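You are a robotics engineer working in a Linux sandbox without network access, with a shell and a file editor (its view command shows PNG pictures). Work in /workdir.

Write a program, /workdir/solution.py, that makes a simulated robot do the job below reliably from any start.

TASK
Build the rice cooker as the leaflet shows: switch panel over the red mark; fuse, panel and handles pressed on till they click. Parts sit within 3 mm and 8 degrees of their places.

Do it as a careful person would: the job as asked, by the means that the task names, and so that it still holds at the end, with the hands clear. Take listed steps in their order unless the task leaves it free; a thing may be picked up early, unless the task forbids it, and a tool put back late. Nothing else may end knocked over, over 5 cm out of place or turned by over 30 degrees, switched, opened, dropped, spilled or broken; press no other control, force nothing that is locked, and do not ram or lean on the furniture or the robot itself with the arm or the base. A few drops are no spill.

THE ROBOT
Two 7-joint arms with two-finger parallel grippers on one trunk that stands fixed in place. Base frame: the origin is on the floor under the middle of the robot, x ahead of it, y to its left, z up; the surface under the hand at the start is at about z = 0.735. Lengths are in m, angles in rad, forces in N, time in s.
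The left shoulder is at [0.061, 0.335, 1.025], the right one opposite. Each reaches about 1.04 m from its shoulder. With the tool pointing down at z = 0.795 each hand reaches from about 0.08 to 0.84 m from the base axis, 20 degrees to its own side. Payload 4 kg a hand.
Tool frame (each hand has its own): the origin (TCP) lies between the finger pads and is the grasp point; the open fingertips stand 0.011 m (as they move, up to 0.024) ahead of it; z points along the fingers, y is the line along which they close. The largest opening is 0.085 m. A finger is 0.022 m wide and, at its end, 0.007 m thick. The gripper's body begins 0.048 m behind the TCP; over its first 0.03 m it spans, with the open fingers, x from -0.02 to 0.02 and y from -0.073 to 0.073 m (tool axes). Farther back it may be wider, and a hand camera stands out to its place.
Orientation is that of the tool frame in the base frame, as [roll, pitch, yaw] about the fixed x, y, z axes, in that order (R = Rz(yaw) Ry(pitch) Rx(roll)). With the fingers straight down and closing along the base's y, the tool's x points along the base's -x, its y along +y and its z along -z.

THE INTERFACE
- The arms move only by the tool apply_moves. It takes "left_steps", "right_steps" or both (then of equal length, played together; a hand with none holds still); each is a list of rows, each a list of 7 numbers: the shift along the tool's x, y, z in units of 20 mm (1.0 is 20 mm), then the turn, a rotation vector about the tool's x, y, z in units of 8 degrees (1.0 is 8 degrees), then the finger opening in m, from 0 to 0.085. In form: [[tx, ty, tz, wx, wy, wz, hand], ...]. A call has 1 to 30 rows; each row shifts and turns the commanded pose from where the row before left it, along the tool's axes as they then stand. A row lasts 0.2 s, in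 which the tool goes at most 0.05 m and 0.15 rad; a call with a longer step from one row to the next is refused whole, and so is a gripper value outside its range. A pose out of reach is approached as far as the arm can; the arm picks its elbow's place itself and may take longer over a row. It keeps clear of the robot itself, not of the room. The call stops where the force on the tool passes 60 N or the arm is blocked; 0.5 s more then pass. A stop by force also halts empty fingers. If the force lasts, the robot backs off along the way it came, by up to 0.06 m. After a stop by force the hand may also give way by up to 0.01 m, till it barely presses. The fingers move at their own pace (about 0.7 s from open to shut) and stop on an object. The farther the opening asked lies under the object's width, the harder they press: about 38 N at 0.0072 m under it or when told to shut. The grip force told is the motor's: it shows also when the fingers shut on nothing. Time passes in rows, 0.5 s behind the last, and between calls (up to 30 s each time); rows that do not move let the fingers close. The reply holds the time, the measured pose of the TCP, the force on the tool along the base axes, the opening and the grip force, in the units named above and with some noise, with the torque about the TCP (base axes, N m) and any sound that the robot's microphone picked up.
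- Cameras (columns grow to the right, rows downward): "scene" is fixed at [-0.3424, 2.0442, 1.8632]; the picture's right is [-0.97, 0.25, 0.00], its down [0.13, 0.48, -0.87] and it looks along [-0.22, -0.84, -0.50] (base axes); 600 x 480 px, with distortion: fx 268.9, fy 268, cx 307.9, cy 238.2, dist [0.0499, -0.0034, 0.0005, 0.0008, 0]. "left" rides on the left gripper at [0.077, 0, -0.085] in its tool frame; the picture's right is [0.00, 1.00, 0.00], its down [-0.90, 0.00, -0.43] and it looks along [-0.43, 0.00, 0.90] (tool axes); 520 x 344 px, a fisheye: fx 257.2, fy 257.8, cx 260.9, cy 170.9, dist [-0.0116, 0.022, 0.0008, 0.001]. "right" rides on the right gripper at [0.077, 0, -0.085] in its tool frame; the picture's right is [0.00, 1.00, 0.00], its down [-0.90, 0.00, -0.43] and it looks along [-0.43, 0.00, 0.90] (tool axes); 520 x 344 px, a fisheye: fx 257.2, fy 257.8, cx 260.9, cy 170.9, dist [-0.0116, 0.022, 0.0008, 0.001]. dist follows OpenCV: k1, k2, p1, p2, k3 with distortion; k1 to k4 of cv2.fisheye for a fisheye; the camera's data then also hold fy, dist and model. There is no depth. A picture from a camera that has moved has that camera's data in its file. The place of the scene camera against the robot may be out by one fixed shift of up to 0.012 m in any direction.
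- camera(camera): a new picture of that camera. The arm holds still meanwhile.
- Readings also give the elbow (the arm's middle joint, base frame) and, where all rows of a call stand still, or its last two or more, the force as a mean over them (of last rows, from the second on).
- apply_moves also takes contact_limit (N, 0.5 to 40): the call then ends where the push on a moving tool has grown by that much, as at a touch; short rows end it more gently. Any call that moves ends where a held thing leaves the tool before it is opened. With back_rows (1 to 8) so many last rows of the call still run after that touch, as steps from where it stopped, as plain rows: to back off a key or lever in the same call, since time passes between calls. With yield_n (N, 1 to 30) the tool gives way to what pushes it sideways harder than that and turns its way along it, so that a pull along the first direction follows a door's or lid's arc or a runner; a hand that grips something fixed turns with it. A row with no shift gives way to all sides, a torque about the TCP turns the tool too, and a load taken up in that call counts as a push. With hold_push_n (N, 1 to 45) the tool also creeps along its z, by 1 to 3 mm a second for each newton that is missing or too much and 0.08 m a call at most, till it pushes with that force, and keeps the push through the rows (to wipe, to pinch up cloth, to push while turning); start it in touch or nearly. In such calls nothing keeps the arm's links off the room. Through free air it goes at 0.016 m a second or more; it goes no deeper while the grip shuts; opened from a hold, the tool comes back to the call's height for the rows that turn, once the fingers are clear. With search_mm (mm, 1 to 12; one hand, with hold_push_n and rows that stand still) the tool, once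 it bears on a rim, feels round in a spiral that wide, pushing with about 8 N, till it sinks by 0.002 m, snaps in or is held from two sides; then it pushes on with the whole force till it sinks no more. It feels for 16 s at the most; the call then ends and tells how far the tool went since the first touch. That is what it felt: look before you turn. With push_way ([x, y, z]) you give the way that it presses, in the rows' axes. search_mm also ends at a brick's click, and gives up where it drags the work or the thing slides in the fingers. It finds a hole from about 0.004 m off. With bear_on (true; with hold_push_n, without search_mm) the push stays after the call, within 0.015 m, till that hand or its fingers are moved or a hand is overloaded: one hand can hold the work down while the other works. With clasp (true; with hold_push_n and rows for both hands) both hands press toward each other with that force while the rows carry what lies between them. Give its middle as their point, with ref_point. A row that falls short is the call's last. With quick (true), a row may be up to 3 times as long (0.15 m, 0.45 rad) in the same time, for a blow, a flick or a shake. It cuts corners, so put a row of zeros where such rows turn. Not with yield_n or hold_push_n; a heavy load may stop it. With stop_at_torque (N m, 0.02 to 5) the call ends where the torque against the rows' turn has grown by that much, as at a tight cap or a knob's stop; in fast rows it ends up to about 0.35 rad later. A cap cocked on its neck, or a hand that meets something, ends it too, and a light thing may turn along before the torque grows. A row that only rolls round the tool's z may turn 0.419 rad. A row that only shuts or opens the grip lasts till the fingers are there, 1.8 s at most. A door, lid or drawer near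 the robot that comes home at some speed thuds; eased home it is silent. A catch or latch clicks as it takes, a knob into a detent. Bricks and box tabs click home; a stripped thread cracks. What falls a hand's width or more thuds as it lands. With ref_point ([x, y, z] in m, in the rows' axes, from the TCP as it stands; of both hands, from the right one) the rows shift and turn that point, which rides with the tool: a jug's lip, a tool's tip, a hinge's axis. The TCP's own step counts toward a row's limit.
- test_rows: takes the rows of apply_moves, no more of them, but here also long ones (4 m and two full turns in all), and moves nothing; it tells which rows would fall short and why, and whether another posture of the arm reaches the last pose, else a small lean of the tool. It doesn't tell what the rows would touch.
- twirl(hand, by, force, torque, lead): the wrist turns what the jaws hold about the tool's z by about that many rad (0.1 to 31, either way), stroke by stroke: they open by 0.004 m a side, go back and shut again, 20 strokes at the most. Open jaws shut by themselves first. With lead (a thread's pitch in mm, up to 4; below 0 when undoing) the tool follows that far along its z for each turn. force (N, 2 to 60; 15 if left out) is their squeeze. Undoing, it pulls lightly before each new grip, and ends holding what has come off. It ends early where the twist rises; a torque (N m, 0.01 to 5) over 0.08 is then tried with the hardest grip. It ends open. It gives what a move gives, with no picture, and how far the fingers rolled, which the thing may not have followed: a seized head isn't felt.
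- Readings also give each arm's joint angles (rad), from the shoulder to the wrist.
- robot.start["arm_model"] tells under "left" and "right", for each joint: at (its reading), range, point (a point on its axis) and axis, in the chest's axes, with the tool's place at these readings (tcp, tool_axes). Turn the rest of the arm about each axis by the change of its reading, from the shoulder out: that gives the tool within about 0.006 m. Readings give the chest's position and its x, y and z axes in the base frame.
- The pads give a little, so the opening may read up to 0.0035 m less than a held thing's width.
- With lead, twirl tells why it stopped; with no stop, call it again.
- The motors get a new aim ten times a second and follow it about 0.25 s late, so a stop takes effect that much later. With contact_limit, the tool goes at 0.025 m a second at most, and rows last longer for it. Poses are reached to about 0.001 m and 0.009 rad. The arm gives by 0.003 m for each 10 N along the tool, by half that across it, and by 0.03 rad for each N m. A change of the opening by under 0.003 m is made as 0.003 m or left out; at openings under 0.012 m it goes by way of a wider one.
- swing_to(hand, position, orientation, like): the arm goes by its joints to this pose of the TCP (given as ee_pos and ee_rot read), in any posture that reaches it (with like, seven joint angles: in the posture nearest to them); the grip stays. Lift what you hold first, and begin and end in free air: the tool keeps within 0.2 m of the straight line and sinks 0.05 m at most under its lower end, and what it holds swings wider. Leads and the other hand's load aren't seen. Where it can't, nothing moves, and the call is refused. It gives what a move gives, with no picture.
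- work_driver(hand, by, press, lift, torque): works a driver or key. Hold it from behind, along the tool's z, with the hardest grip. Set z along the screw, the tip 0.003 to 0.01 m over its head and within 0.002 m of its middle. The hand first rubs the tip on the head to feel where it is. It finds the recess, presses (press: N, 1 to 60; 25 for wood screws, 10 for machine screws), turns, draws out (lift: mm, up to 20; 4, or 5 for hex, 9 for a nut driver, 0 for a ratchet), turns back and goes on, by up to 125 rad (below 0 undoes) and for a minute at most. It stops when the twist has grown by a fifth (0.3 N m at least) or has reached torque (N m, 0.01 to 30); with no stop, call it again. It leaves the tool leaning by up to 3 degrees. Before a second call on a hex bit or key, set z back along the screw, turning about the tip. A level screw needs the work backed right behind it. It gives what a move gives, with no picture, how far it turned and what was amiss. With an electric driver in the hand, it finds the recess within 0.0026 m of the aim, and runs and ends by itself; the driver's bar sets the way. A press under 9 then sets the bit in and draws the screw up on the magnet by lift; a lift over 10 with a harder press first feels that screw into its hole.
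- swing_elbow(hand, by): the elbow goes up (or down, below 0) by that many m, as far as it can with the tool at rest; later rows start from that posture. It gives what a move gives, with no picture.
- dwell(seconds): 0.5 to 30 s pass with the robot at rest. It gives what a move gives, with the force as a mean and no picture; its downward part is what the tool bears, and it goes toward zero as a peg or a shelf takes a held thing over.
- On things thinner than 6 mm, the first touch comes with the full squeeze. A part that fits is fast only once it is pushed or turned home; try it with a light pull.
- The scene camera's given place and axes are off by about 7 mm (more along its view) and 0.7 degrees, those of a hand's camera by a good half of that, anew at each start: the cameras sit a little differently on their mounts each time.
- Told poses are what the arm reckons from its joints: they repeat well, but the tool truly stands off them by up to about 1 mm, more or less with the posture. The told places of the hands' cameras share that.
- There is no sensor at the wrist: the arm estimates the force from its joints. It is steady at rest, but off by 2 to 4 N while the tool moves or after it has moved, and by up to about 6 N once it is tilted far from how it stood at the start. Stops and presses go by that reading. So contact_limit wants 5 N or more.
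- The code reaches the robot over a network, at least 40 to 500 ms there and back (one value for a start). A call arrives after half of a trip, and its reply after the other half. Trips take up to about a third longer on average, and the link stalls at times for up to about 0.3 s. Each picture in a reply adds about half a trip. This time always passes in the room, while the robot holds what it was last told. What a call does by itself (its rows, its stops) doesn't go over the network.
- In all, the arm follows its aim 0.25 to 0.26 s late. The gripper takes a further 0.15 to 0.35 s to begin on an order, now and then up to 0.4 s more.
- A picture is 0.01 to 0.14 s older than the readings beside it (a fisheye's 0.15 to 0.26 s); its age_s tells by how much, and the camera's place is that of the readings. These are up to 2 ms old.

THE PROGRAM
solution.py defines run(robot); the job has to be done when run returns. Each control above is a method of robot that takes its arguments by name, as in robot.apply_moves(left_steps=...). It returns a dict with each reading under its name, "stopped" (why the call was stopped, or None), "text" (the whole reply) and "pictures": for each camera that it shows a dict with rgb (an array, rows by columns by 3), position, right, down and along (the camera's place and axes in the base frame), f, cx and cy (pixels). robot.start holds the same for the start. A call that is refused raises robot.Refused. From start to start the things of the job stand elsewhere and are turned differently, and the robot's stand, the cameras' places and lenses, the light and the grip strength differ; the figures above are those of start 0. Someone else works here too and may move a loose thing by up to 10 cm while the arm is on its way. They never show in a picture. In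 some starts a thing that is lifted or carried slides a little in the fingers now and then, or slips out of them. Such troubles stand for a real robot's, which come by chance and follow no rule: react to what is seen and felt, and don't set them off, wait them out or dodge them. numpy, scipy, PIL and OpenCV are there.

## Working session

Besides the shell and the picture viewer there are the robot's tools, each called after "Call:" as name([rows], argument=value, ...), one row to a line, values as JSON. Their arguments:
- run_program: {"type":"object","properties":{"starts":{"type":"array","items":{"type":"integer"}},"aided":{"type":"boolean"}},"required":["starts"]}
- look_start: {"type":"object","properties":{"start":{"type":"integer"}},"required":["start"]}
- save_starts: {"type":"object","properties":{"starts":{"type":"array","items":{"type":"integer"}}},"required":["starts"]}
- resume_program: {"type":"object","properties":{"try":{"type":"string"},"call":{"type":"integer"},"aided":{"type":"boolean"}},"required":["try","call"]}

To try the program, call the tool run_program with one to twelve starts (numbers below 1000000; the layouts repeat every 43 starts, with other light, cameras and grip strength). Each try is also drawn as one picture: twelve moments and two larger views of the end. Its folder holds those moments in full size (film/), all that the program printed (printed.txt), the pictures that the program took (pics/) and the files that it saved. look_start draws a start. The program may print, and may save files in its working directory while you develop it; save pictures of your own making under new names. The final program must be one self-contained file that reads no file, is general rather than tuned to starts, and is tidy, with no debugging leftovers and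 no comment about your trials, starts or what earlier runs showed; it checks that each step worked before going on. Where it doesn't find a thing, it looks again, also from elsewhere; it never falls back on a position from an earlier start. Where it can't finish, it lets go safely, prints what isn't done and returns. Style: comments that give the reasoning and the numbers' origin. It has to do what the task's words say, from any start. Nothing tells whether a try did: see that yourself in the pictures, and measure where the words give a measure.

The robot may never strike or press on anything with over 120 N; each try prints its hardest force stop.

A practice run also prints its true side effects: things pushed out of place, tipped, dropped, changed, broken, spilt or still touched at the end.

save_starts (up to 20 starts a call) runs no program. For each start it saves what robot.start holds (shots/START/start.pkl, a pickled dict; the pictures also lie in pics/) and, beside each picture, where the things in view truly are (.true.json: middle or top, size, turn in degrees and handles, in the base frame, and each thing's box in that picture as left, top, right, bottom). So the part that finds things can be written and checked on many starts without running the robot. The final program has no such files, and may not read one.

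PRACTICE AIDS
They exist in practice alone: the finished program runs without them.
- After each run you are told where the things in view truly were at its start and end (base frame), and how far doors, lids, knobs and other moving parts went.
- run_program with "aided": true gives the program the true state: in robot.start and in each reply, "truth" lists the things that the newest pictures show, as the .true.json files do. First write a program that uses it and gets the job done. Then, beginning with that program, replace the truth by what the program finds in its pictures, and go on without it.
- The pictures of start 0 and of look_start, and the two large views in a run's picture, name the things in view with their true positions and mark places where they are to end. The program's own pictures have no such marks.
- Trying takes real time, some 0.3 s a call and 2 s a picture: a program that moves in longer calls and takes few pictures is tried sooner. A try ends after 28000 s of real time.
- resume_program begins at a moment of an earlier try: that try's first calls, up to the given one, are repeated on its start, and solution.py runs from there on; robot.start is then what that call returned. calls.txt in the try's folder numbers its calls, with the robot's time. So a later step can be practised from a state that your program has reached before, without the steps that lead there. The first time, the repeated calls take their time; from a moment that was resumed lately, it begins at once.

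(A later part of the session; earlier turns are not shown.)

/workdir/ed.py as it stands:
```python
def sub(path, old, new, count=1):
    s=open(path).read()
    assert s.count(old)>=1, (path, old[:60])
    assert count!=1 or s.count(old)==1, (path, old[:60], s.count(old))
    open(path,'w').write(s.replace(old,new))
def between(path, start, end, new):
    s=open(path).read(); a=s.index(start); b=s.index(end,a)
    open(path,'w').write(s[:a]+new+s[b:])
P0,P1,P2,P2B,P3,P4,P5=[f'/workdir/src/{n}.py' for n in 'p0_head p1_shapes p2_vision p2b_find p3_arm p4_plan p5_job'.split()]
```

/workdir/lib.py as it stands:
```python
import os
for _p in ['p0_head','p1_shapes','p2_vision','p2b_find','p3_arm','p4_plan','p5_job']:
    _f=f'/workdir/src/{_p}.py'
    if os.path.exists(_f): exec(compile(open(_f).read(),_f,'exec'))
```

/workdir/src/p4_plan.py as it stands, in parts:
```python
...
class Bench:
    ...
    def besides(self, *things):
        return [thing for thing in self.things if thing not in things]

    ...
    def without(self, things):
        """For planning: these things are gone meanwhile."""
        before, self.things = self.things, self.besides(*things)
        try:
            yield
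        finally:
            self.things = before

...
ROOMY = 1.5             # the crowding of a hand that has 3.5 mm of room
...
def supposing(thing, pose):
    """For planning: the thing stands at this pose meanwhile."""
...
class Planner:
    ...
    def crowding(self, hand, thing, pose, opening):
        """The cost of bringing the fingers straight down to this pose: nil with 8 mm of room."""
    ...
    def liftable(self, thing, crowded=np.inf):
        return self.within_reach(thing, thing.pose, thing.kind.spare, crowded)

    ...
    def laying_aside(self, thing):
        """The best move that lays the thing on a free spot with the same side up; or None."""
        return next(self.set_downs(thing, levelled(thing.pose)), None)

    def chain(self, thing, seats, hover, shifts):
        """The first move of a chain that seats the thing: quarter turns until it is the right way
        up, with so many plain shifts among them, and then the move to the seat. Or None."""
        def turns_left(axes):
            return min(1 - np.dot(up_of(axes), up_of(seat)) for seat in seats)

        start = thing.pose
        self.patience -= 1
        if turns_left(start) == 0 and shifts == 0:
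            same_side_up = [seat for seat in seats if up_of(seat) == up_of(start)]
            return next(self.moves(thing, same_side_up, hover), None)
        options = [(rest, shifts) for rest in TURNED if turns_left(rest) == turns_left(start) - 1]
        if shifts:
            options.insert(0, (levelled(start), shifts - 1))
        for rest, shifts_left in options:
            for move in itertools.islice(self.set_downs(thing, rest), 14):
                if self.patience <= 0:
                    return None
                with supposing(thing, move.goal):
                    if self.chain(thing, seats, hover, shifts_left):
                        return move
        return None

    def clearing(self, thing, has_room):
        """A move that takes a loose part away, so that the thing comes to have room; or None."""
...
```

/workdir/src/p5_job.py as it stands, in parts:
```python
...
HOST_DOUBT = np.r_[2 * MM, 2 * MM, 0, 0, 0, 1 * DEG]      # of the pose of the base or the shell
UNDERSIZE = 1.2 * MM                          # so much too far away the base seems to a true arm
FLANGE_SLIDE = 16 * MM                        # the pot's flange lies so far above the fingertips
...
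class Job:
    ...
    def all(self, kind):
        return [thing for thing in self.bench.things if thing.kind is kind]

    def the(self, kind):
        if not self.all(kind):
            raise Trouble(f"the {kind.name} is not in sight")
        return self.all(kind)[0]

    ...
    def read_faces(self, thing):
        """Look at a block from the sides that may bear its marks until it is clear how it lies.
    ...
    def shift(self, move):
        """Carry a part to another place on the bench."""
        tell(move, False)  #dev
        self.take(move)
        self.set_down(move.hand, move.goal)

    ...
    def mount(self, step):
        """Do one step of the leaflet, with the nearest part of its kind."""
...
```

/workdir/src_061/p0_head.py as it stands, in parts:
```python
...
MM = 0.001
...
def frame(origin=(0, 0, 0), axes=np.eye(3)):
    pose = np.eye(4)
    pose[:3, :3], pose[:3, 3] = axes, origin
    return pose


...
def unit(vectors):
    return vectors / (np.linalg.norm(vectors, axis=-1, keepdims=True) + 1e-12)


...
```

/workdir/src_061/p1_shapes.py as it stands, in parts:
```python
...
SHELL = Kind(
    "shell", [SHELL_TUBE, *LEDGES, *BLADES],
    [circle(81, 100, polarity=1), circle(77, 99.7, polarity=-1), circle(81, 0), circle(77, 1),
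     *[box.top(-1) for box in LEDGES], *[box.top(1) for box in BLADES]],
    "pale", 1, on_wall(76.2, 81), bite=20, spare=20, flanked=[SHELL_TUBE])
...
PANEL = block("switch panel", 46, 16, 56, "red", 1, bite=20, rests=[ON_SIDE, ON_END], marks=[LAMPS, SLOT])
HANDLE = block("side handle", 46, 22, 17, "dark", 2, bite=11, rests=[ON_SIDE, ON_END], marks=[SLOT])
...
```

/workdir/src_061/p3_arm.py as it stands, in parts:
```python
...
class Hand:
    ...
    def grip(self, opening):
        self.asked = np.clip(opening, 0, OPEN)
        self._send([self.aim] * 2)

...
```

```bash
cd /workdir && sed -n 400,790p src/p5_job.py; cat v/dry/39_0.txt
```

```text
        hand.grip(grip.width - 8 * MM)
        hand.width, hand.origin = grip.width, thing.pose
        if not hand.holds():
            raise Trouble(f"the fingers did not close on the {thing.kind.name}")
        self.handled.add(thing.kind)
        thing.faces_known = not thing.kind.marks          # wherever it ends, they are read anew
        hand.load, hand.hold = thing, inverse(hand.pose) @ raised(thing.pose, GIVE)
        hand.hold[1, 3] -= (hand.hold @ grip.pose)[1, 3]  # the fingers have centred it
        hand.ease_to(raised(pick, 20 * MM), 4 * MM)
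        self.refit_load(hand, hand.look())
        # An edge that has stayed on the bench means a grip too shallow to hold it once it hangs free.
        if carry(thing.pose - hand.origin, thing.kind.skin)[:, 2].min() < 5 * MM:
            raise Trouble(f"the {thing.kind.name} has not come up with the hand")

    def let_go(self, hand, thing):
        """The fingers open just enough, and fully only once they are clear of everything."""
        hand.load = None
        hand.grip(hand.opening + thing.kind.release)
        closing = hand.aim[:3, 1]                         # the fingers rise along their pads
        hand.ease_to(frame(HOVER * unit(Z - closing * closing[2])) @ hand.aim)
        if self.bench.gap(hand, [hand.aim], hand_balls(OPEN), thing) > 5 * MM:
            hand.grip(OPEN)

    def lower(self, hand, goal):
        """Lower the load slowly, so that the parts' chamfers have time to guide it.
        Returns how far it stays above the goal."""
        height = (goal @ inverse(hand.hold))[2, 3]
        hand.sink_to(height - GIVE, 1.1 * MM)
        print("  lower", round((hand.pose[2, 3] - height) / MM, 1), bool(hand.stopped))  #dev
        return hand.pose[2, 3] - height

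    def set_down(self, hand, goal):
        thing = hand.load
        self.travel(hand, raised(goal @ inverse(hand.hold), HOVER))
        hand.play([hand.aim] * 2)
        self.refit_load(hand, hand.look())
        hand.ease_to(raised(goal @ inverse(hand.hold), 14 * MM))
        self.lower(hand, goal)
        self.let_go(hand, thing)
        if np.abs(goal[2, :3]).max() < np.cos(20 * DEG):
            self.bench.things.remove(thing)
            raise Trouble(f"the {thing.kind.name} had to be toppled")
        thing.pose = goal
        self.locate(thing, hand.look())

    def put_back(self, hand):
        """Set the load down where it was taken; by touch, since it may have slid or swung.
        The pot may even swing until it hangs by its flange, its whole diagonal under the fingers."""
        thing, put, hand.width = hand.load, hand.origin @ inverse(hand.hold), hand.opening
        aside, twist = np.linalg.norm((thing.pose - hand.origin)[:2, 3]), apart(thing.pose, hand.origin)[1]
        if aside > 15 * MM or twist > 10 * DEG:           # else it has only just been lifted
            level = put[2, 3] + HOVER
            if thing.kind is POT:
                level = BENCH_Z + OVER_ALL + 2 * POT.reach
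                hand.ease_to(hand.chain.drawn_in(raised(hand.aim, level - hand.aim[2, 3])))
            self.travel(hand, hand.chain.drawn_in(raised(put, level - put[2, 3])))
        hand.sink_to(put[2, 3] - 3 * MM, 2 * MM)
        print("  put back", round(aside / MM), round((hand.pose[2, 3] - put[2, 3]) / MM), hand.opening)  #dev
        if thing.kind is POT and hand.pose[2, 3] > put[2, 3] + 2 * FLANGE_SLIDE:
            self.stand_up(hand, raised(put, FLANGE_SLIDE), hand.origin)
        self.let_go(hand, thing)
        thing.pose = hand.origin

    def stand_up(self, hand, end, rest):
        """A load that hangs by its rim has touched down with its far edge. An arc about the place
        where that edge was before brings it upright into its old rest."""
        hand.load = None                                  # on the way it pries the fingers apart
        across = 2 * (rest - end)[:3, 3] * (1, 1, 0)
        edge = np.r_[end[:2, 3], BENCH_Z] + across
        radius = np.linalg.norm(end[:3, 3] - edge)
        tilts = np.arccos(np.minimum((np.array([hand.pose[2, 3], end[2, 3]]) - BENCH_Z) / radius, 1))
        arc = [frame(edge + radius * (np.cos(tilt) * Z - np.sin(tilt) * unit(across)), hand.aim[:3, :3])
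               for tilt in np.linspace(*tilts, 25)]
        hand.ease_to(raised(hand.aim, 10 * MM))
        hand.ease_to(raised(arc[0], hand.aim[2, 3] - arc[0][2, 3]))
        hand.play(arc, feeling=True)
        hand.sink_to(BENCH_Z, 2 * MM)

    def shift(self, move):
        """Carry a part to another place on the bench."""
        tell(move, False)  #dev
        self.take(move)
        self.set_down(move.hand, move.goal)

    def push_clear(self, thing):
        """Push a part that no grip gets at into the open. It turns on the way, so it has to be
        looked for afterwards."""
        hand, poses = self.planner.push(thing) or (None, None)
        if hand:
            print("  push clear", hand.side, np.round(poses[0][:3, 3] / MM), np.round(poses[-1][:3, 3] / MM), np.round(heading_and_lean(poses[0])[1] / DEG))  #dev
            self.approach(hand, poses[0] @ frame(-BACK * Z), 0)
            with suppress(Trouble):
                hand.ease_to(poses[0])
                hand.play(poses, feeling=True)
            hand.ease_to(hand.aim @ frame(-BACK * Z))

    def insert(self, hand, step, host, seat):
        """Line the load up over its seat and lower it until it is home. The chamfers are too
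        blunt to guide a gripped part, so where it stays on the rim it is lifted and tried aside."""
        def over_seat(height):
            return raised(host.pose @ seat @ inverse(hand.hold), step.drop + height)

        # The panel comes down 3 mm from the shell: if it had swung, its foot would catch the rim.
        if step.kind is PANEL:
            self.travel(hand, hand.chain.drawn_in(over_seat(SHELL.high[2] + WIDE_BERTH)))
            hand.play([hand.aim] * 2)
            self.refit_load(hand, hand.look())
        self.travel(hand, over_seat(step.hover))
        hand.clicked = False
        for trials in TRIALS:
            hand.ease_to(over_seat(step.hover))
            shot = hand.look()
            self.refit_load(hand, shot)
            self.refit_host(host, shot)
            slide = 0 if trials is TRIALS[0] else self.slide(hand, shot)
            height = step.hover - 4 * MM
            for trial in trials:
                hand.ease_to(frame(hand.aim[:3, :2] @ trial * (1, 1, 0)) @ over_seat(height))
                left = self.lower(hand, raised(host.pose @ seat, step.drop))
                if left < HOME + slide or hand.clicked:
                    print("  trial", np.round(trial / MM, 1)) if trials is not TRIALS[0] else 0  #dev
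                    return
                height = left + 3 * MM
                hand.ease_to(raised(hand.aim, 3 * MM), 3 * MM)
            hand.ease_to(raised(hand.aim, 7 * MM), 3 * MM)
        raise Trouble(f"the {step.kind.name} does not go into its seat")

    def press_home(self, hand, host):
        """Press ever harder until it clicks; such catches take up to 30 N. The ledges overhang the
        base, so there the push leans inward by 0.3 of its force, or the cooker would tip."""
        start, inward = hand.aim, unit((host.middle - hand.load.middle) * (1, 1, 0)) * (host.kind is SHELL)
        for force in (14, 18, 22, 27, 32, 38):
            if not hand.clicked:
                hand.push(force, frame(0.3 * force * SIDEWAYS * inward) @ start)
                print("  push", force, hand.clicked)  #dev
        hand.push(TOUCH, start)
        if not hand.clicked:
            raise Trouble(f"the {hand.load.kind.name} does not click")

    def seat(self, move, step, host):
        """Carry a part to its seat. Returns whether it is done; pot and lid still need centring."""
        tell(move, True)  #dev
        thing, hand = move.thing, move.hand
        seat = inverse(host.pose) @ raised(move.goal, -step.drop)
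        if host.kind is SHELL:                            # once in the hand, the part hides its seat
            above = raised(move.goal @ move.grip.pose, HOVER)
            self.refit_host(host, self.approach(hand, above, move.grip.opening))
        self.take(move)
        self.insert(hand, step, host, seat)
        self.seatings[step] += 1
        if step.clicks:
            self.press_home(hand, host)
        self.let_go(hand, thing)
        thing.pose = host.pose @ seat
        if step.clicks:
            return True
        return self.sits(thing, host, seat, hand.look()) and step.kind not in (POT, LID)

    def shove(self, thing, way, length):
        """Push a seated thing this far with the side of the shut fingers, if a hand gets there.
        On the far side of the work it may have to lean, fingertips outward, to reach."""
        def start():
            # Leaning over the knob, the fingers meet its upper edge first.
            early = (thing.kind.high[2] - height) * np.tan(lean) if radius < 0 else 0
            axes = tool_axes(heading, lean * np.sign(radius) * np.cross(way, Z) + slant * way)
            tip = thing.pose[:3, 3] + (radius - PAD - early - run_up) * way + height * Z
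            return frame(tip - tip_ahead(0) * axes[:, 2], axes)

        (radius, height), run_up, along = SHOVES[thing.kind], 6 * MM, np.arctan2(way[1], way[0])
        slants, leans = np.radians((0, 8, -8, 16, -16)), np.radians((0, 8, 16))   # across and along the way
        for slant, lean, heading, hand in itertools.product(slants, leans, (along, along + np.pi),
                                                            (self.right, self.left)):
            if self.planner.visit(hand, hand.aim, hand.angles, start(), HOVER, 0) is not None:
                shot = self.approach(hand, raised(start(), HOVER), 0)
                with suppress(Trouble):                   # a tipped shell fits badly from so near
                    self.refit_host(thing, shot)
                hand.ease_to(raised(start(), HOVER))
                hand.sink_to(start()[2, 3], 3 * MM)
                if not hand.stopped:
                    hand.ease_to(frame((run_up + length) * way) @ start(), 1.5 * MM)
                    hand.ease_to(start())
                hand.ease_to(raised(start(), HOVER))
                print("  shove", hand.side, round(lean / DEG), round(slant / DEG))  #dev
                return True
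        return False

    def offset(self, thing, guide):
        """The level way from the thing's axis to the guide's. It is taken from two opposite
        sides, so that the errors of the camera and of the model's heights cancel."""
        ways = []
        for heading in (90, -90):
            shot = self.look_down(thing, heading)
            if shot:
                self.refit_host(thing, shot)
                self.refit_host(guide, shot, [Thing(brim, other.pose) for kind, brim in BRIMS.items()
                                              for other in self.all(kind)])
                ways.append((guide.pose - thing.pose)[:3, 3] * (1, 1, 0))
        if not ways:
            raise Trouble(f"the {thing.kind.name} cannot be seen from above")
        print("  centre", thing.kind.name, *np.round(np.array(ways)[:, :2] / MM, 1), np.round(np.mean(ways, axis=0)[:2] / MM, 1))  #dev
        return np.mean(ways, axis=0)

    def centre(self, thing, guide, allowed=CENTRED):
        """Push a thing that has play in its seat onto the guide's axis. Returns how far it stays off."""
        off, lost = self.offset(thing, guide), 0.5 * MM   # so much of a push goes into the arm's give
        for _ in range(6):
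            way, length = unit(off), np.linalg.norm(off)
            if length < allowed or not self.shove(thing, way, length + lost):
                break
            off = self.offset(thing, guide)
            lost = np.clip(lost + 0.6 * off @ way, -MM, 2.5 * MM)
        return np.linalg.norm(off)

    # ------------------------------------------------------------ the steps

    def turn_base(self):
        """With the red mark on the far side, the panel's seat is out of reach. The base is then
        lifted by its middle pin and turned by as little as will do, or else taken to a free spot."""
        def handy(pose):
            # The base may yet slide by some millimetres while the parts go in.
            with self.bench.without(self.bench.besides(shell)):
                with supposing(shell, frame(8 * MM * X) @ pose @ SHELL_STEP.seat):
                    return all(planner.within_reach(Thing(step.kind, shell.pose), shell.pose @ step.seat,
                                                    step.kind.release)
                               for step in STEPS if step.host is SHELL and step.clicks)

        base, shell, planner = self.the(BASE), self.the(SHELL), self.planner
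        if handy(base.pose):
            return
        turned = (base.pose @ spin(angle * DEG) for angle in sorted(range(-160, 181, 20), key=abs))
        moves = [planner.moves(base, [goal]) for goal in itertools.islice(filter(handy, turned), 3)]
        for move in itertools.chain(*moves, planner.set_downs(base, np.eye(3))):
            if handy(move.goal):
                return self.shift(move)

    def uncover(self, thing):
        """The plate or the pot has fallen on the work, and is laid aside. The plate may have knocked
        a tall part askew, so these count as loose until they have been seen in their seats again."""
        move = self.planner.laying_aside(thing)
        if move:
            self.shift(move)
            for part in self.all(POST) + self.all(SPRING) if thing.kind is PLATE else []:
                part.join(None, None, part.pose)
        return bool(move)

    def pluck(self, step, host):
        """A small round part that sits askew on its seat fits no model. So the fingers close there
        from wide apart, and lay on the bench what they get; the bare pins are under 10 mm wide."""
        thing = Thing(step.kind, raised(host.pose @ step.seat, step.drop + 3 * MM))
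        self.bench.things = self.bench.besides(*(other for other in self.all(step.kind) if not other.host))
        move = self.planner.laying_aside(thing)
        if move:
            hand, pick = move.hand, thing.pose @ move.grip.pose
            self.approach(hand, raised(pick, HOVER), move.grip.opening + 14 * MM)
            hand.sink_to(pick[2, 3], 3 * MM)
            hand.grip(3 * MM)
            print("  pluck", hand.opening)  #dev
            if hand.opening > 10.5 * MM:
                self.bench.things.append(thing)
                hand.load, hand.hold = thing, inverse(move.grip.pose)
                hand.width, hand.origin = hand.opening, move.goal
                hand.ease_to(raised(pick, 20 * MM), 4 * MM)
                self.set_down(hand, move.goal)
        raise Trouble(f"the {step.kind.name} was not upright in its seat")

    def make_way_for_shell(self, seat):
        """The shell in its seat may bar the way to a handle or the panel: fetch those forward now."""
        planner = self.planner
        for thing in self.all(HANDLE) + self.all(PANEL):
            self.read_faces(thing)
            for _ in range(3):
                with supposing(self.the(SHELL), seat):
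                    if planner.liftable(thing, ROOMY) and planner.laying_aside(thing):
                        break
                move = planner.laying_aside(thing) or planner.clearing(thing, lambda: planner.liftable(thing))
                if move:
                    self.shift(move)

    def mount(self, step):
        """Do one step of the leaflet, with the nearest part of its kind."""
        host = self.the(step.host)
        if step.kind is POST:
            self.turn_base()
            for hand in self.hands:
                self.gauge(hand, host)
        if step.kind is SHELL:
            self.make_way_for_shell(host.pose @ step.seat)
        seat = host.pose @ step.seat
        thing = min((thing for thing in self.all(step.kind) if not thing.host),
                    key=lambda thing: apart(thing.pose, seat)[0], default=None)
        if (step.kind in self.handled & {POST, SPRING, SENSOR} and self.troubles[step] in (2, 4)
                and (thing is None or apart(thing.pose, seat)[0] < 2 * NEAR)):
            self.pluck(step, host)
        if thing is None:
            raise Trouble(f"the {step.kind.name} is not in sight")
        if step.kind in (PLATE, POT) and collide(thing, host) and apart(thing.pose, seat)[0] > NEAR:
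            if self.uncover(thing):
                return
        if step.host is SHELL and step.kind is not LID and apart(thing.pose, seat)[0] > NEAR:
            # Pressing may have tipped the shell onto the base's lip; a push toward the middle
            # drops it back. The last and finest look is taken before the pot hides the plate.
            snapshot(self, step)  #dev
            self.centre(host, self.the(PLATE), CENTRED if step.kind is POT else SEATED)
        for _ in range(8):
            snapshot(self, step)  #dev
            if self.advance(thing, step, host):
                return thing.join(host, step, host.pose @ nearest_seat(thing, step, host))
        raise Trouble(f"the {thing.kind.name} cannot be brought into position")

    def advance(self, thing, step, host):
        """Do the next thing that brings a part to its seat. Returns whether it is there."""
        for hand in self.hands:
            self.limber(hand)
        self.read_faces(thing)
        seat = nearest_seat(thing, step, host)
        off, twist = apart(thing.pose, host.pose @ seat)
        if off < NEAR and twist < 8 * DEG and abs(thing.pose[2, 2]) > np.cos(3 * DEG) and not step.clicks:
            if step.kind in (POT, LID):
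                return self.centre(thing, host) < SEATED
            # A second opinion, from elsewhere.
            shot = self.look_down(thing, 90) if step.kind in LARGE else self.look_at(thing, Z)
            if shot and self.sits(thing, host, seat, shot):
                return True
        seats = [raised(host.pose @ step.seat @ alike, step.drop) for alike in step.kind.alike]
        move = self.planner.next_move(thing, seats, step.hover)
        if move is None:
            self.push_clear(thing)
            raise Trouble(f"no grip could bring the {thing.kind.name} to its seat")
        if any(move.goal is seat for seat in seats):
            return self.seat(move, step, host)
        self.shift(move)
        return False

    def stand_clear(self, hand):
        """After a mishap: put back what the hand still holds, let go, and rise straight up."""
        thing, shut_on_something = hand.load, hand.opening > hand.asked + 1.5 * MM
        if thing and shut_on_something:
            self.put_back(hand)
        elif thing:
            self.bench.things = self.bench.apart_from(thing)
            hand.load = None
        elif shut_on_something:
            hand.grip(hand.opening + 6 * MM)
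        if hand.aim[2, 3] < BENCH_Z + OVER_ALL:
            hand.ease_to(hand.chain.drawn_in(raised(hand.aim, HOVER)))

    def build(self, mishaps):
        """Work through the leaflet. After a mishap the bench is looked over anew."""
        sure = bool(self.bench.things)
        while self.steps_left() and self.troubles[self.steps_left()[0]] < TRIES:
            step = self.steps_left()[0]
            try:
                if not sure:
                    for hand in self.hands:
                        self.stand_clear(hand)
                    self.take_stock()
                    sure = True
                else:
                    self.mount(step)
                    # The shell overhangs the base and hides what it comes down on.
                    sure = SHELL_STEP not in self.steps_left()[:1]
            except mishaps as mishap:
                print(f"{mishap}; looking again")
                self.troubles[step] += 1
                sure = False

    def withdraw(self, mishaps):
        """Leave the work with empty hands, well clear of it."""
        for hand in self.hands:
            with suppress(*mishaps):
                self.stand_clear(hand)
            if hand.load:                                 # no way back: set it down right here
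                with suppress(*mishaps):
                    hand.sink_to(BENCH_Z, 2 * MM)
                    self.let_go(hand, hand.load)
        for hand in sorted(self.hands, key=lambda hand: -hand.aim[2, 3]) if self.bench.furniture else []:
            with suppress(*mishaps):
                self.park(hand)


def run(robot):
    job, mishaps = Job(robot), (Trouble, robot.Refused)
    job.build(mishaps)
    job.withdraw(mishaps)
    left = [step.kind.name for step in job.steps_left()]
    print("Not mounted: " + ", ".join(left) if left else "The rice cooker is built.")
ceramic post SEAT right w15 h89 l0 [ 515. -314.  746.] [ 699. -211.  743.]
  lower -0.9 False
ceramic post SEAT right w15 h91 l0 [ 484. -164.  746.] [ 635. -178.  743.]
  lower -0.9 False
ceramic post SEAT right w15 h90 l0 [428. -65. 746.] [ 638. -250.  743.]
  lower -0.9 False
thermal fuse down left w26 h-179 l55 [ 539. -202.  741.] [410.  -9. 735.]
  lower -0.9 False
thermal fuse SEAT right w12 h90 l0 [410.  -9. 743.] [ 681. -250.  743.]
  lower -0.9 False
switch arm SEAT right w9 h36 l7 [ 452. -217.  739.] [ 657. -213.  743.]
  lower -0.9 False
sensor spring SEAT right w16 h1 l0 [ 524. -130.  741.] [ 657. -213.  751.]
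  lower -0.9 False
heating plate SEAT left w52 h-139 l21 [506. 103. 744.] [ 657. -213.  755.]
  lower -0.9 False
pot sensor SEAT right w25 h30 l14 [ 806. -262.  743.] [ 657. -213.  768.]
  lower -0.9 False
switch panel down right w56 h113 l0 [ 686. -345.  743.] [384. -20. 743.]
  lower -0.9 False
shell SEAT right w5 h76 l14 [761.  30. 785.] [ 657. -213.  751.]
  lower -0.9 False
  shove right 0 0
side handle down right w22 h-170 l7 [ 806. -322.  743.] [550.  -9. 735.]
  lower -0.9 False
side handle SEAT right w46 h99 l0 [550. -10. 743.] [ 660. -308.  821.]
  lower -0.9 False
  shove right 0 0
side handle down right w22 h11 l14 [ 787. -176.  743.] [630.  -9. 735.]
  lower -0.9 False
side handle SEAT right w46 h100 l0 [630.  -9. 743.] [ 653. -118.  821.]
  lower -0.9 False
  shove right 0 0
switch panel down left w46 h-158 l35 [410.  -9. 743.] [410.  -9. 735.]
  lower -0.9 False
switch panel SEAT right w46 h-150 l7 [410.  -9. 763.] [ 565. -216.  759.]
  lower -0.9 False
  shove right 0 0
inner pot SEAT right w8 h-89 l15 [ 757. -467.  780.] [ 657. -213.  786.]
  lower -0.9 False
  shove right 0 0
lid SEAT right w30 h-90 l0 [ 494. -443.  756.] [ 657. -213.  856.]
  lower -0.9 False
  shove right 0 0
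```

```bash
cd /workdir && cat > e46.py <<'EOF'
from ed import *
between(P5, '''        planner = self.planner
        for thing in self.all(HANDLE) + self.all(PANEL):''', '''    def mount(self, step):''', '''        planner = self.planner
        for thing in self.all(HANDLE) + self.all(PANEL):
            self.read_faces(thing)
            for _ in range(3):
                nearer = frame(CREEP * unit((thing.pose - seat)[:3, 3] * (1, 1, 0))) @ seat
                with supposing(self.the(SHELL), nearer):
                    if planner.easily_fetched(thing):
                        break
                move = planner.laying_aside(thing)
                move = move or planner.clearing(thing, lambda: planner.liftable(thing))
                if move:
                    self.shift(move)

''')
sub(P5, '''            # The base may yet slide by some millimetres while the parts go in.
            with self.bench.without(self.bench.besides(shell)):
                with supposing(shell, frame(8 * MM * X) @ pose @ SHELL_STEP.seat):''', '''            with self.bench.without(self.bench.besides(shell)):
                with supposing(shell, frame(CREEP * X) @ pose @ SHELL_STEP.seat):''')
sub(P5, '''UNDERSIZE = 1.2 * MM ''', '''CREEP = 8 * MM                                # so far the base may yet slide while parts go in
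UNDERSIZE = 1.2 * MM ''')
sub(P4, '''    def chain(self, thing, seats, hover, shifts):
''', '''    def easily_fetched(self, thing):
        """Whether the thing can be taken away with room for the fingers."""
        move = self.laying_aside(thing)
        return move and self.crowding(move.hand, thing, thing.pose @ move.grip.pose,
                                      move.grip.opening) < ROOMY

    def chain(self, thing, seats, hover, shifts):
''')
EOF
cat ed.py; python e46.py && sh b.sh && awk 'length>108 && !/#dev/' src/p*.py; sed -n '/def make_way_for_shell/,/def mount/p' src/p5_job.py; python dry.py "[0]" "[39]"; cat v/dry/39_0.txt | grep -v lower
```

```text
def sub(path, old, new, count=1):
    s=open(path).read()
    assert s.count(old)>=1, (path, old[:60])
    assert count!=1 or s.count(old)==1, (path, old[:60], s.count(old))
    open(path,'w').write(s.replace(old,new))
def between(path, start, end, new):
    s=open(path).read(); a=s.index(start); b=s.index(end,a)
    open(path,'w').write(s[:a]+new+s[b:])
P0,P1,P2,P2B,P3,P4,P5=[f'/workdir/src/{n}.py' for n in 'p0_head p1_shapes p2_vision p2b_find p3_arm p4_plan p5_job'.split()]
    def make_way_for_shell(self, seat):
        """The shell in its seat may bar the way to a handle or the panel: fetch those forward now."""
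        planner = self.planner
        for thing in self.all(HANDLE) + self.all(PANEL):
            self.read_faces(thing)
            for _ in range(3):
                nearer = frame(CREEP * unit((thing.pose - seat)[:3, 3] * (1, 1, 0))) @ seat
                with supposing(self.the(SHELL), nearer):
                    if planner.easily_fetched(thing):
                        break
                move = planner.laying_aside(thing)
                move = move or planner.clearing(thing, lambda: planner.liftable(thing))
                if move:
                    self.shift(move)

    def mount(self, step):
39 0 77s 5 ok 
ceramic post SEAT right w15 h89 l0 [ 515. -314.  746.] [ 699. -211.  743.]
ceramic post SEAT right w15 h91 l0 [ 484. -164.  746.] [ 635. -178.  743.]
ceramic post SEAT right w15 h90 l0 [428. -65. 746.] [ 638. -250.  743.]
thermal fuse down left w26 h-179 l55 [ 539. -202.  741.] [410.  -9. 735.]
thermal fuse SEAT right w12 h90 l0 [410.  -9. 743.] [ 681. -250.  743.]
switch arm SEAT right w9 h36 l7 [ 452. -217.  739.] [ 657. -213.  743.]
sensor spring SEAT right w16 h1 l0 [ 524. -130.  741.] [ 657. -213.  751.]
heating plate SEAT left w52 h-139 l21 [506. 103. 744.] [ 657. -213.  755.]
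pot sensor SEAT right w25 h30 l14 [ 806. -262.  743.] [ 657. -213.  768.]
side handle down right w22 h11 l14 [ 787. -176.  743.] [410.  -9. 735.]
switch panel down right w56 h113 l0 [ 686. -345.  743.] [ 444. -140.  743.]
shell SEAT right w5 h76 l14 [761.  30. 785.] [ 657. -213.  751.]
  shove right 0 0
side handle down right w22 h-170 l7 [ 806. -322.  743.] [530.  -9. 735.]
side handle SEAT right w46 h99 l0 [529.  -9. 743.] [ 660. -308.  821.]
  shove right 0 0
side handle SEAT right w46 h40 l0 [410.  -9. 743.] [ 653. -118.  821.]
  shove right 0 0
switch panel down left w46 h23 l35 [ 470. -129.  743.] [410.  -9. 735.]
switch panel SEAT right w46 h-150 l7 [410.  -9. 763.] [ 565. -216.  759.]
  shove right 0 0
inner pot SEAT right w8 h-89 l15 [ 757. -467.  780.] [ 657. -213.  786.]
  shove right 0 0
lid SEAT right w30 h-90 l0 [ 494. -443.  756.] [ 657. -213.  856.]
  shove right 0 0
```

```bash
cd /workdir && (nohup nice python dry.py "[0]" > v/dry0.txt 2>&1 &) ; sleep 1
```

```text
(no output)
```

Call:
run_program(starts=[423,424,425,426,427,428,429,469,472], aided=true)

```text
start 423: the program ran to its end; ended at 1307 s after 765 calls; force stops 0; side effects: none; picture: runs/065_start423/film.png
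truly, at the start (base frame, m): rice cooker base middle [0.686, -0.11, 0.748], turned -87.0 degrees; ceramic post middle [0.467, -0.117, 0.746], turned 119.0 degrees; ceramic post middle [0.473, -0.063, 0.746], turned -121.0 degrees; ceramic post middle [0.435, -0.006, 0.746], turned -172.0 degrees; switch arm middle [0.542, -0.188, 0.739], turned -47.0 degrees; sensor spring middle [0.542, -0.041, 0.741], turned 171.0 degrees; heating plate middle [0.51, 0.182, 0.745], turned 147.0 degrees; pot sensor middle [0.808, -0.185, 0.743], turned -37.0 degrees; rice cooker shell middle [0.737, 0.098, 0.785], turned -88.0 degrees; inner pot middle [0.765, -0.36, 0.78], turned -90.0 degrees; rice cooker lid middle [0.497, -0.386, 0.756], turned -23.0 degrees; thermal fuse middle [0.727, -0.234, 0.741], turned -42.0 degrees; switch panel middle [0.419, -0.224, 0.743], turned -135.0 degrees; side handle middle [0.551, 0.032, 0.744], turned -167.0 degrees; side handle middle [0.642, -0.316, 0.744], turned 177.0 degrees; steel thumb nut middle [0.53, 0.313, 0.741], turned -90.0 degrees
truly, at the end (base frame, m): rice cooker base middle [0.687, -0.109, 0.748], turned -87.0 degrees; heating plate middle [0.687, -0.109, 0.764], turned 152.0 degrees; rice cooker shell middle [0.677, -0.11, 0.801], turned -87.0 degrees; inner pot middle [0.687, -0.109, 0.818], turned -87.0 degrees; rice cooker lid middle [0.687, -0.108, 0.877], turned -19.0 degrees; switch panel middle [0.595, -0.114, 0.787], turned -87.0 degrees; side handle middle [0.681, -0.015, 0.83], turned -86.0 degrees; side handle middle [0.692, -0.204, 0.83], turned 93.0 degrees; motor end bell middle [0.575, 0.393, 0.754], turned 0.0 degrees; motor stator middle [0.575, 0.478, 0.753], turned 0.0 degrees; steel thumb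 nut middle [0.585, 0.313, 0.741], turned -90.0 degrees; front fan guard middle [0.75, 0.371, 0.754], turned 0.0 degrees; motor rotor middle [0.805, 0.508, 0.8], turned -90.0 degrees; guard cap middle [0.805, 0.581, 0.742], turned -90.0 degrees
end 765 1307 left 0

start 424: the program ran to its end; ended at 1360 s after 792 calls; force stops 0; side effects: none; picture: runs/065_start424/film.png
truly, at the start (base frame, m): rice cooker base middle [0.652, -0.183, 0.748], turned -97.0 degrees; ceramic post middle [0.438, -0.197, 0.746], turned -126.0 degrees; ceramic post middle [0.626, -0.372, 0.746], turned -38.0 degrees; ceramic post middle [0.592, 0.02, 0.746], turned -151.0 degrees; switch arm middle [0.454, -0.315, 0.739], turned -111.0 degrees; sensor spring middle [0.634, -0.331, 0.741], turned -51.0 degrees; heating plate middle [0.467, 0.029, 0.745], turned -66.0 degrees; pot sensor middle [0.683, -0.316, 0.743], turned -37.0 degrees; rice cooker shell middle [0.734, 0.048, 0.785], turned -90.0 degrees; inner pot middle [0.765, -0.46, 0.78], turned -90.0 degrees; rice cooker lid middle [0.564, -0.486, 0.756], turned 4.0 degrees; thermal fuse middle [0.766, -0.351, 0.741], turned -129.0 degrees; switch panel middle [0.489, -0.1, 0.743], turned 154.0 degrees; side handle middle [0.499, -0.167, 0.744], turned 98.0 degrees; side handle middle [0.56, -0.321, 0.744], turned -98.0 degrees; steel thumb nut middle [0.53, 0.213, 0.741], turned -90.0 degrees
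truly, at the end (base frame, m): rice cooker base middle [0.652, -0.183, 0.748], turned -97.0 degrees; rice cooker shell middle [0.643, -0.181, 0.801], turned -96.0 degrees; inner pot middle [0.652, -0.183, 0.818], turned -94.0 degrees; rice cooker lid middle [0.652, -0.183, 0.877], turned 2.0 degrees; switch panel middle [0.561, -0.172, 0.787], turned -96.0 degrees; side handle middle [0.642, -0.276, 0.83], turned -96.0 degrees; motor end bell middle [0.575, 0.293, 0.754], turned 0.0 degrees; motor stator middle [0.575, 0.378, 0.753], turned 0.0 degrees; front fan guard middle [0.75, 0.271, 0.754], turned 0.0 degrees; motor rotor middle [0.805, 0.408, 0.8], turned -90.0 degrees; guard cap middle [0.805, 0.481, 0.742], turned -90.0 degrees
end 792 1360 left 0

start 425: the program ran to its end; ended at 1917 s after 983 calls; force stops 0; side effects: none; picture: runs/065_start425/film.png
truly, at the start (base frame, m): rice cooker base middle [0.624, -0.075, 0.748], turned -95.0 degrees; ceramic post middle [0.495, -0.193, 0.746], turned 34.0 degrees; ceramic post middle [0.48, -0.118, 0.746], turned 164.0 degrees; ceramic post middle [0.42, -0.069, 0.746], turned 72.0 degrees; switch arm middle [0.617, -0.248, 0.739], turned 92.0 degrees; sensor spring middle [0.759, -0.011, 0.741], turned -47.0 degrees; heating plate middle [0.386, 0.145, 0.745], turned -111.0 degrees; pot sensor middle [0.537, -0.245, 0.743], turned 163.0 degrees; rice cooker shell middle [0.62, 0.152, 0.785], turned -89.0 degrees; inner pot middle [0.697, -0.37, 0.78], turned -89.0 degrees; rice cooker lid middle [0.5, -0.368, 0.756], turned 175.0 degrees; thermal fuse middle [0.468, -0.065, 0.741], turned 94.0 degrees; switch panel middle [0.748, -0.23, 0.743], turned -148.0 degrees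; side handle middle [0.751, -0.141, 0.744], turned -90.0 degrees; side handle middle [0.394, -0.136, 0.744], turned -151.0 degrees; steel thumb nut middle [0.48, 0.313, 0.741], turned -90.0 degrees
truly, at the end (base frame, m): rice cooker base middle [0.625, -0.075, 0.748], turned -94.0 degrees; heating plate middle [0.625, -0.074, 0.764], turned -94.0 degrees; pot sensor middle [0.625, -0.074, 0.771], turned 163.0 degrees; rice cooker shell middle [0.616, -0.073, 0.801], turned -94.0 degrees; inner pot middle [0.626, -0.075, 0.818], turned -13.0 degrees; rice cooker lid middle [0.626, -0.074, 0.877], turned 171.0 degrees; switch panel middle [0.534, -0.067, 0.787], turned -94.0 degrees; side handle middle [0.632, 0.02, 0.83], turned -94.0 degrees; side handle middle [0.618, -0.168, 0.83], turned -95.0 degrees; motor end bell middle [0.525, 0.393, 0.754], turned 0.0 degrees; motor stator middle [0.525, 0.478, 0.753], turned 0.0 degrees; steel thumb nut middle [0.48, 0.313, 0.741], turned -90.0 degrees; steel thumb nut middle [0.535, 0.313, 0.741], turned -90.0 degrees; front fan guard middle [0.7, 0.371, 0.754], turned 0.0 degrees; motor rotor middle [0.755, 0.508, 0.8], turned -90.0 degrees; guard cap middle [0.755, 0.581, 0.742], turned -90.0 degrees
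end 983 1917 left 0

start 426: the program ran to its end; ended at 1751 s after 827 calls; force stops 0; side effects: none; picture: runs/065_start426/film.png
truly, at the start (base frame, m): rice cooker base middle [0.657, -0.214, 0.748], turned -89.0 degrees; ceramic post middle [0.484, -0.165, 0.746], turned -54.0 degrees; ceramic post middle [0.428, -0.065, 0.746], turned 49.0 degrees; ceramic post middle [0.515, -0.314, 0.746], turned 135.0 degrees; switch arm middle [0.428, -0.235, 0.739], turned -53.0 degrees; sensor spring middle [0.523, -0.131, 0.741], turned 55.0 degrees; heating plate middle [0.505, 0.104, 0.745], turned -20.0 degrees; rice cooker shell middle [0.751, 0.03, 0.785], turned -90.0 degrees; inner pot middle [0.757, -0.468, 0.78], turned -92.0 degrees; rice cooker lid middle [0.494, -0.444, 0.756], turned -153.0 degrees; thermal fuse middle [0.539, -0.203, 0.741], turned -88.0 degrees; switch panel middle [0.687, -0.344, 0.743], turned 113.0 degrees; side handle middle [0.786, -0.176, 0.744], turned 103.0 degrees; side handle middle [0.806, -0.323, 0.744], turned -82.0 degrees; steel thumb nut middle [0.53, 0.213, 0.741], turned -90.0 degrees
truly, at the end (base frame, m): rice cooker base middle [0.657, -0.214, 0.748], turned -89.0 degrees; rice cooker shell middle [0.648, -0.214, 0.801], turned -88.0 degrees; rice cooker lid middle [0.658, -0.214, 0.877], turned -151.0 degrees; switch panel middle [0.566, -0.216, 0.787], turned -88.0 degrees; side handle middle [0.655, -0.119, 0.83], turned 92.0 degrees; side handle middle [0.66, -0.308, 0.83], turned -89.0 degrees; motor end bell middle [0.575, 0.293, 0.754], turned 0.0 degrees; motor stator middle [0.575, 0.378, 0.753], turned 0.0 degrees; steel thumb nut middle [0.53, 0.213, 0.741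], turned -90.0 degrees; steel thumb nut middle [0.585, 0.213, 0.741], turned -90.0 degrees; front fan guard middle [0.75, 0.271, 0.754], turned 0.0 degrees; motor rotor middle [0.805, 0.408, 0.8], turned -90.0 degrees; guard cap middle [0.805, 0.481, 0.742], turned -90.0 degrees
end 827 1751 left 0

start 427: the program ran to its end; ended at 1351 s after 723 calls; force stops 0; side effects: none; picture: runs/065_start427/film.png
truly, at the start (base frame, m): rice cooker base middle [0.667, -0.173, 0.748], turned -96.0 degrees; ceramic post middle [0.6, -0.037, 0.746], turned -114.0 degrees; ceramic post middle [0.421, -0.241, 0.746], turned 13.0 degrees; switch arm middle [0.431, -0.133, 0.739], turned -20.0 degrees; sensor spring middle [0.532, -0.017, 0.741], turned -14.0 degrees; heating plate middle [0.528, 0.122, 0.745], turned -162.0 degrees; pot sensor middle [0.456, -0.295, 0.743], turned -30.0 degrees; rice cooker shell middle [0.732, 0.106, 0.785], turned -97.0 degrees; inner pot middle [0.726, -0.418, 0.78], turned 179.0 degrees; rice cooker lid middle [0.507, -0.426, 0.756], turned -1.0 degrees; thermal fuse middle [0.682, -0.049, 0.741], turned 175.0 degrees; switch panel middle [0.525, -0.152, 0.743], turned -22.0 degrees; side handle middle [0.452, -0.013, 0.744], turned -10.0 degrees; side handle middle [0.806, -0.089, 0.744], turned 112.0 degrees; steel thumb nut middle [0.53, 0.263, 0.741], turned -90.0 degrees; steel thumb nut middle [0.585, 0.263, 0.741], turned -90.0 degrees
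truly, at the end (base frame, m): rice cooker base middle [0.668, -0.173, 0.748], turned -96.0 degrees; rice cooker shell middle [0.661, -0.172, 0.801], turned -94.0 degrees; inner pot middle [0.671, -0.173, 0.818], turned 175.0 degrees; rice cooker lid middle [0.67, -0.174, 0.877], turned -5.0 degrees; switch panel middle [0.579, -0.166, 0.787], turned -94.0 degrees; side handle middle [0.662, -0.267, 0.83], turned -96.0 degrees; side handle middle [0.677, -0.079, 0.83], turned 86.0 degrees; motor end bell middle [0.575, 0.343, 0.754], turned 0.0 degrees; motor stator middle [0.575, 0.428, 0.753], turned 0.0 degrees; steel thumb nut middle [0.53, 0.263, 0.741], turned -90.0 degrees; steel thumb nut middle [0.585, 0.263, 0.741], turned -90.0 degrees; front fan guard middle [0.75, 0.321, 0.754], turned 0.0 degrees; motor rotor middle [0.805, 0.458, 0.8], turned -90.0 degrees; guard cap middle [0.805, 0.531, 0.742], turned -90.0 degrees
end 723 1351 left 0

start 428: the program ran to its end; ended at 1287 s after 712 calls; force stops 0; side effects: none; picture: runs/065_start428/film.png
truly, at the start (base frame, m): rice cooker base middle [0.655, -0.088, 0.748], turned -102.0 degrees; ceramic post middle [0.444, -0.101, 0.746], turned -152.0 degrees; ceramic post middle [0.488, -0.118, 0.746], turned 93.0 degrees; ceramic post middle [0.522, 0.004, 0.746], turned -22.0 degrees; switch arm middle [0.355, -0.038, 0.739], turned -102.0 degrees; sensor spring middle [0.767, -0.235, 0.741], turned -86.0 degrees; heating plate middle [0.366, 0.095, 0.745], turned 107.0 degrees; pot sensor middle [0.49, -0.16, 0.743], turned 149.0 degrees; rice cooker shell middle [0.656, 0.155, 0.785], turned -87.0 degrees; inner pot middle [0.715, -0.36, 0.78], turned -90.0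 degrees; rice cooker lid middle [0.528, -0.374, 0.756], turned -97.0 degrees; thermal fuse middle [0.54, -0.218, 0.741], turned -95.0 degrees; switch panel middle [0.7, -0.224, 0.743], turned 11.0 degrees; side handle middle [0.505, 0.224, 0.744], turned 33.0 degrees; side handle middle [0.429, -0.172, 0.744], turned -166.0 degrees; steel thumb nut middle [0.535, 0.313, 0.741], turned -90.0 degrees
truly, at the end (base frame, m): rice cooker base middle [0.656, -0.087, 0.748], turned -102.0 degrees; switch arm middle [0.628, -0.081, 0.747], turned -102.0 degrees; heating plate middle [0.657, -0.087, 0.764], turned 138.0 degrees; pot sensor middle [0.657, -0.087, 0.771], turned 150.0 degrees; rice cooker shell middle [0.648, -0.085, 0.801], turned -102.0 degrees; inner pot middle [0.656, -0.087, 0.818], turned -86.0 degrees; rice cooker lid middle [0.657, -0.086, 0.877], turned -94.0 degrees; switch panel middle [0.567, -0.067, 0.787], turned -102.0 degrees; side handle middle [0.677, 0.006, 0.83], turned 78.0 degrees; side handle middle [0.637, -0.179, 0.83], turned -103.0 degrees; motor end bell middle [0.525, 0.393, 0.754], turned 0.0 degrees; motor stator middle [0.525, 0.478, 0.753], turned 0.0 degrees; front fan guard middle [0.7, 0.371, 0.754], turned 0.0 degrees; motor rotor middle [0.755, 0.508, 0.8], turned -90.0 degrees; guard cap middle [0.755, 0.581, 0.742], turned -90.0 degrees
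end 712 1286 left 0

start 429: the program ran to its end; ended at 1382 s after 821 calls; force stops 0; side effects: none; picture: runs/065_start429/film.png
truly, at the start (base frame, m): rice cooker base middle [0.714, -0.105, 0.748], turned -90.0 degrees; ceramic post middle [0.514, 0.001, 0.746], turned -64.0 degrees; ceramic post middle [0.617, 0.238, 0.746], turned -119.0 degrees; ceramic post middle [0.567, -0.22, 0.746], turned -119.0 degrees; switch arm middle [0.451, -0.022, 0.739], turned -39.0 degrees; sensor spring middle [0.832, -0.089, 0.741], turned -161.0 degrees; heating plate middle [0.625, 0.13, 0.745], turned -90.0 degrees; pot sensor middle [0.846, -0.242, 0.743], turned -143.0 degrees; rice cooker shell middle [0.8, 0.134, 0.785], turned -90.0 degrees; inner pot middle [0.744, -0.364, 0.78], turned -87.0 degrees; rice cooker lid middle [0.443, -0.383, 0.756], turned 7.0 degrees; thermal fuse middle [0.854, -0.154, 0.741], turned 83.0 degrees; switch panel middle [0.757, -0.241, 0.743], turned -132.0 degrees; side handle middle [0.588, -0.104, 0.744], turned -49.0 degrees; side handle middle [0.662, 0.019, 0.744], turned 104.0 degrees; steel thumb nut middle [0.58, 0.313, 0.741], turned -90.0 degrees
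truly, at the end (base frame, m): rice cooker base middle [0.715, -0.105, 0.748], turned -90.0 degrees; rice cooker shell middle [0.706, -0.104, 0.801], turned -90.0 degrees; inner pot middle [0.716, -0.104, 0.818], turned -86.0 degrees; rice cooker lid middle [0.715, -0.104, 0.877], turned 83.0 degrees; switch panel middle [0.624, -0.104, 0.787], turned -90.0 degrees; side handle middle [0.716, -0.01, 0.83], turned -90.0 degrees; side handle middle [0.715, -0.199, 0.83], turned -91.0 degrees; motor end bell middle [0.625, 0.393, 0.754], turned 0.0 degrees; motor stator middle [0.625, 0.478, 0.753], turned 0.0 degrees; front fan guard middle [0.8, 0.371, 0.754], turned 0.0 degrees; motor rotor middle [0.855, 0.508, 0.8], turned -90.0 degrees; guard cap middle [0.855, 0.581, 0.742], turned -90.0 degrees
end 821 1382 left 0

start 469: the program ran to its end; ended at 1485 s after 855 calls; force stops 0; side effects: none; picture: runs/065_start469/film.png
truly, at the start (base frame, m): rice cooker base middle [0.657, -0.214, 0.748], turned -89.0 degrees; ceramic post middle [0.484, -0.165, 0.746], turned -54.0 degrees; ceramic post middle [0.428, -0.065, 0.746], turned 49.0 degrees; ceramic post middle [0.515, -0.314, 0.746], turned 135.0 degrees; switch arm middle [0.428, -0.234, 0.739], turned -53.0 degrees; sensor spring middle [0.523, -0.131, 0.741], turned 56.0 degrees; heating plate middle [0.505, 0.104, 0.745], turned -20.0 degrees; pot sensor middle [0.806, -0.261, 0.743], turned -83.0 degrees; rice cooker shell middle [0.751, 0.03, 0.785], turned -90.0 degrees; inner pot middle [0.757, -0.468, 0.78], turned -92.0 degrees; rice cooker lid middle [0.494, -0.444, 0.756], turned -153.0 degrees; thermal fuse middle [0.54, -0.203, 0.741], turned -88.0 degrees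; switch panel middle [0.687, -0.344, 0.743], turned 113.0 degrees; side handle middle [0.786, -0.176, 0.744], turned 103.0 degrees; side handle middle [0.806, -0.323, 0.744], turned -82.0 degrees; steel thumb nut middle [0.53, 0.213, 0.741], turned -90.0 degrees
truly, at the end (base frame, m): rice cooker base middle [0.657, -0.213, 0.748], turned -89.0 degrees; rice cooker shell middle [0.648, -0.212, 0.801], turned -89.0 degrees; inner pot middle [0.657, -0.212, 0.818], turned -90.0 degrees; rice cooker lid middle [0.657, -0.212, 0.877], turned -152.0 degrees; switch panel middle [0.566, -0.214, 0.787], turned -89.0 degrees; side handle middle [0.656, -0.118, 0.83], turned 92.0 degrees; motor end bell middle [0.575, 0.293, 0.754], turned 0.0 degrees; motor stator middle [0.575, 0.378, 0.753], turned 0.0 degrees; front fan guard middle [0.75, 0.271, 0.754], turned 0.0 degrees; motor rotor middle [0.805, 0.408, 0.8], turned -90.0 degrees; guard cap middle [0.805, 0.481, 0.742], turned -90.0 degrees
end 855 1485 left 0

start 472: the program ran to its end; ended at 1457 s after 875 calls; force stops 0; side effects: none; picture: runs/065_start472/film.png
truly, at the start (base frame, m): rice cooker base middle [0.714, -0.105, 0.748], turned -90.0 degrees; ceramic post middle [0.514, 0.001, 0.746], turned -64.0 degrees; ceramic post middle [0.617, 0.238, 0.746], turned -119.0 degrees; ceramic post middle [0.567, -0.22, 0.746], turned -119.0 degrees; switch arm middle [0.451, -0.022, 0.739], turned -39.0 degrees; heating plate middle [0.625, 0.13, 0.745], turned -90.0 degrees; pot sensor middle [0.846, -0.242, 0.743], turned -143.0 degrees; rice cooker shell middle [0.8, 0.134, 0.785], turned -90.0 degrees; inner pot middle [0.744, -0.364, 0.78], turned -87.0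 degrees; rice cooker lid middle [0.443, -0.383, 0.756], turned 7.0 degrees; thermal fuse middle [0.854, -0.154, 0.741], turned 83.0 degrees; switch panel middle [0.757, -0.241, 0.743], turned -132.0 degrees; side handle middle [0.588, -0.104, 0.744], turned -49.0 degrees; side handle middle [0.662, 0.019, 0.744], turned 104.0 degrees; steel thumb nut middle [0.58, 0.313, 0.741], turned -90.0 degrees; steel thumb nut middle [0.635, 0.313, 0.741], turned -90.0 degrees
truly, at the end (base frame, m): rice cooker base middle [0.716, -0.104, 0.748], turned -89.0 degrees; heating plate middle [0.716, -0.104, 0.764], turned -89.0 degrees; pot sensor middle [0.716, -0.104, 0.771], turned -157.0 degrees; rice cooker shell middle [0.707, -0.104, 0.801], turned -89.0 degrees; inner pot middle [0.716, -0.104, 0.818], turned -85.0 degrees; rice cooker lid middle [0.715, -0.104, 0.877], turned -67.0 degrees; switch panel middle [0.624, -0.105, 0.787], turned -89.0 degrees; side handle middle [0.715, -0.01, 0.83], turned -88.0 degrees; side handle middle [0.717, -0.199, 0.83], turned 90.0 degrees; motor end bell middle [0.625, 0.393, 0.754], turned 0.0 degrees; motor stator middle [0.625, 0.478, 0.753], turned 0.0 degrees; front fan guard middle [0.8, 0.371, 0.754], turned 0.0 degrees; motor rotor middle [0.855, 0.508, 0.8], turned -90.0 degrees; guard cap middle [0.855, 0.581, 0.742], turned -90.0 degrees
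end 875 1457 left 0
```

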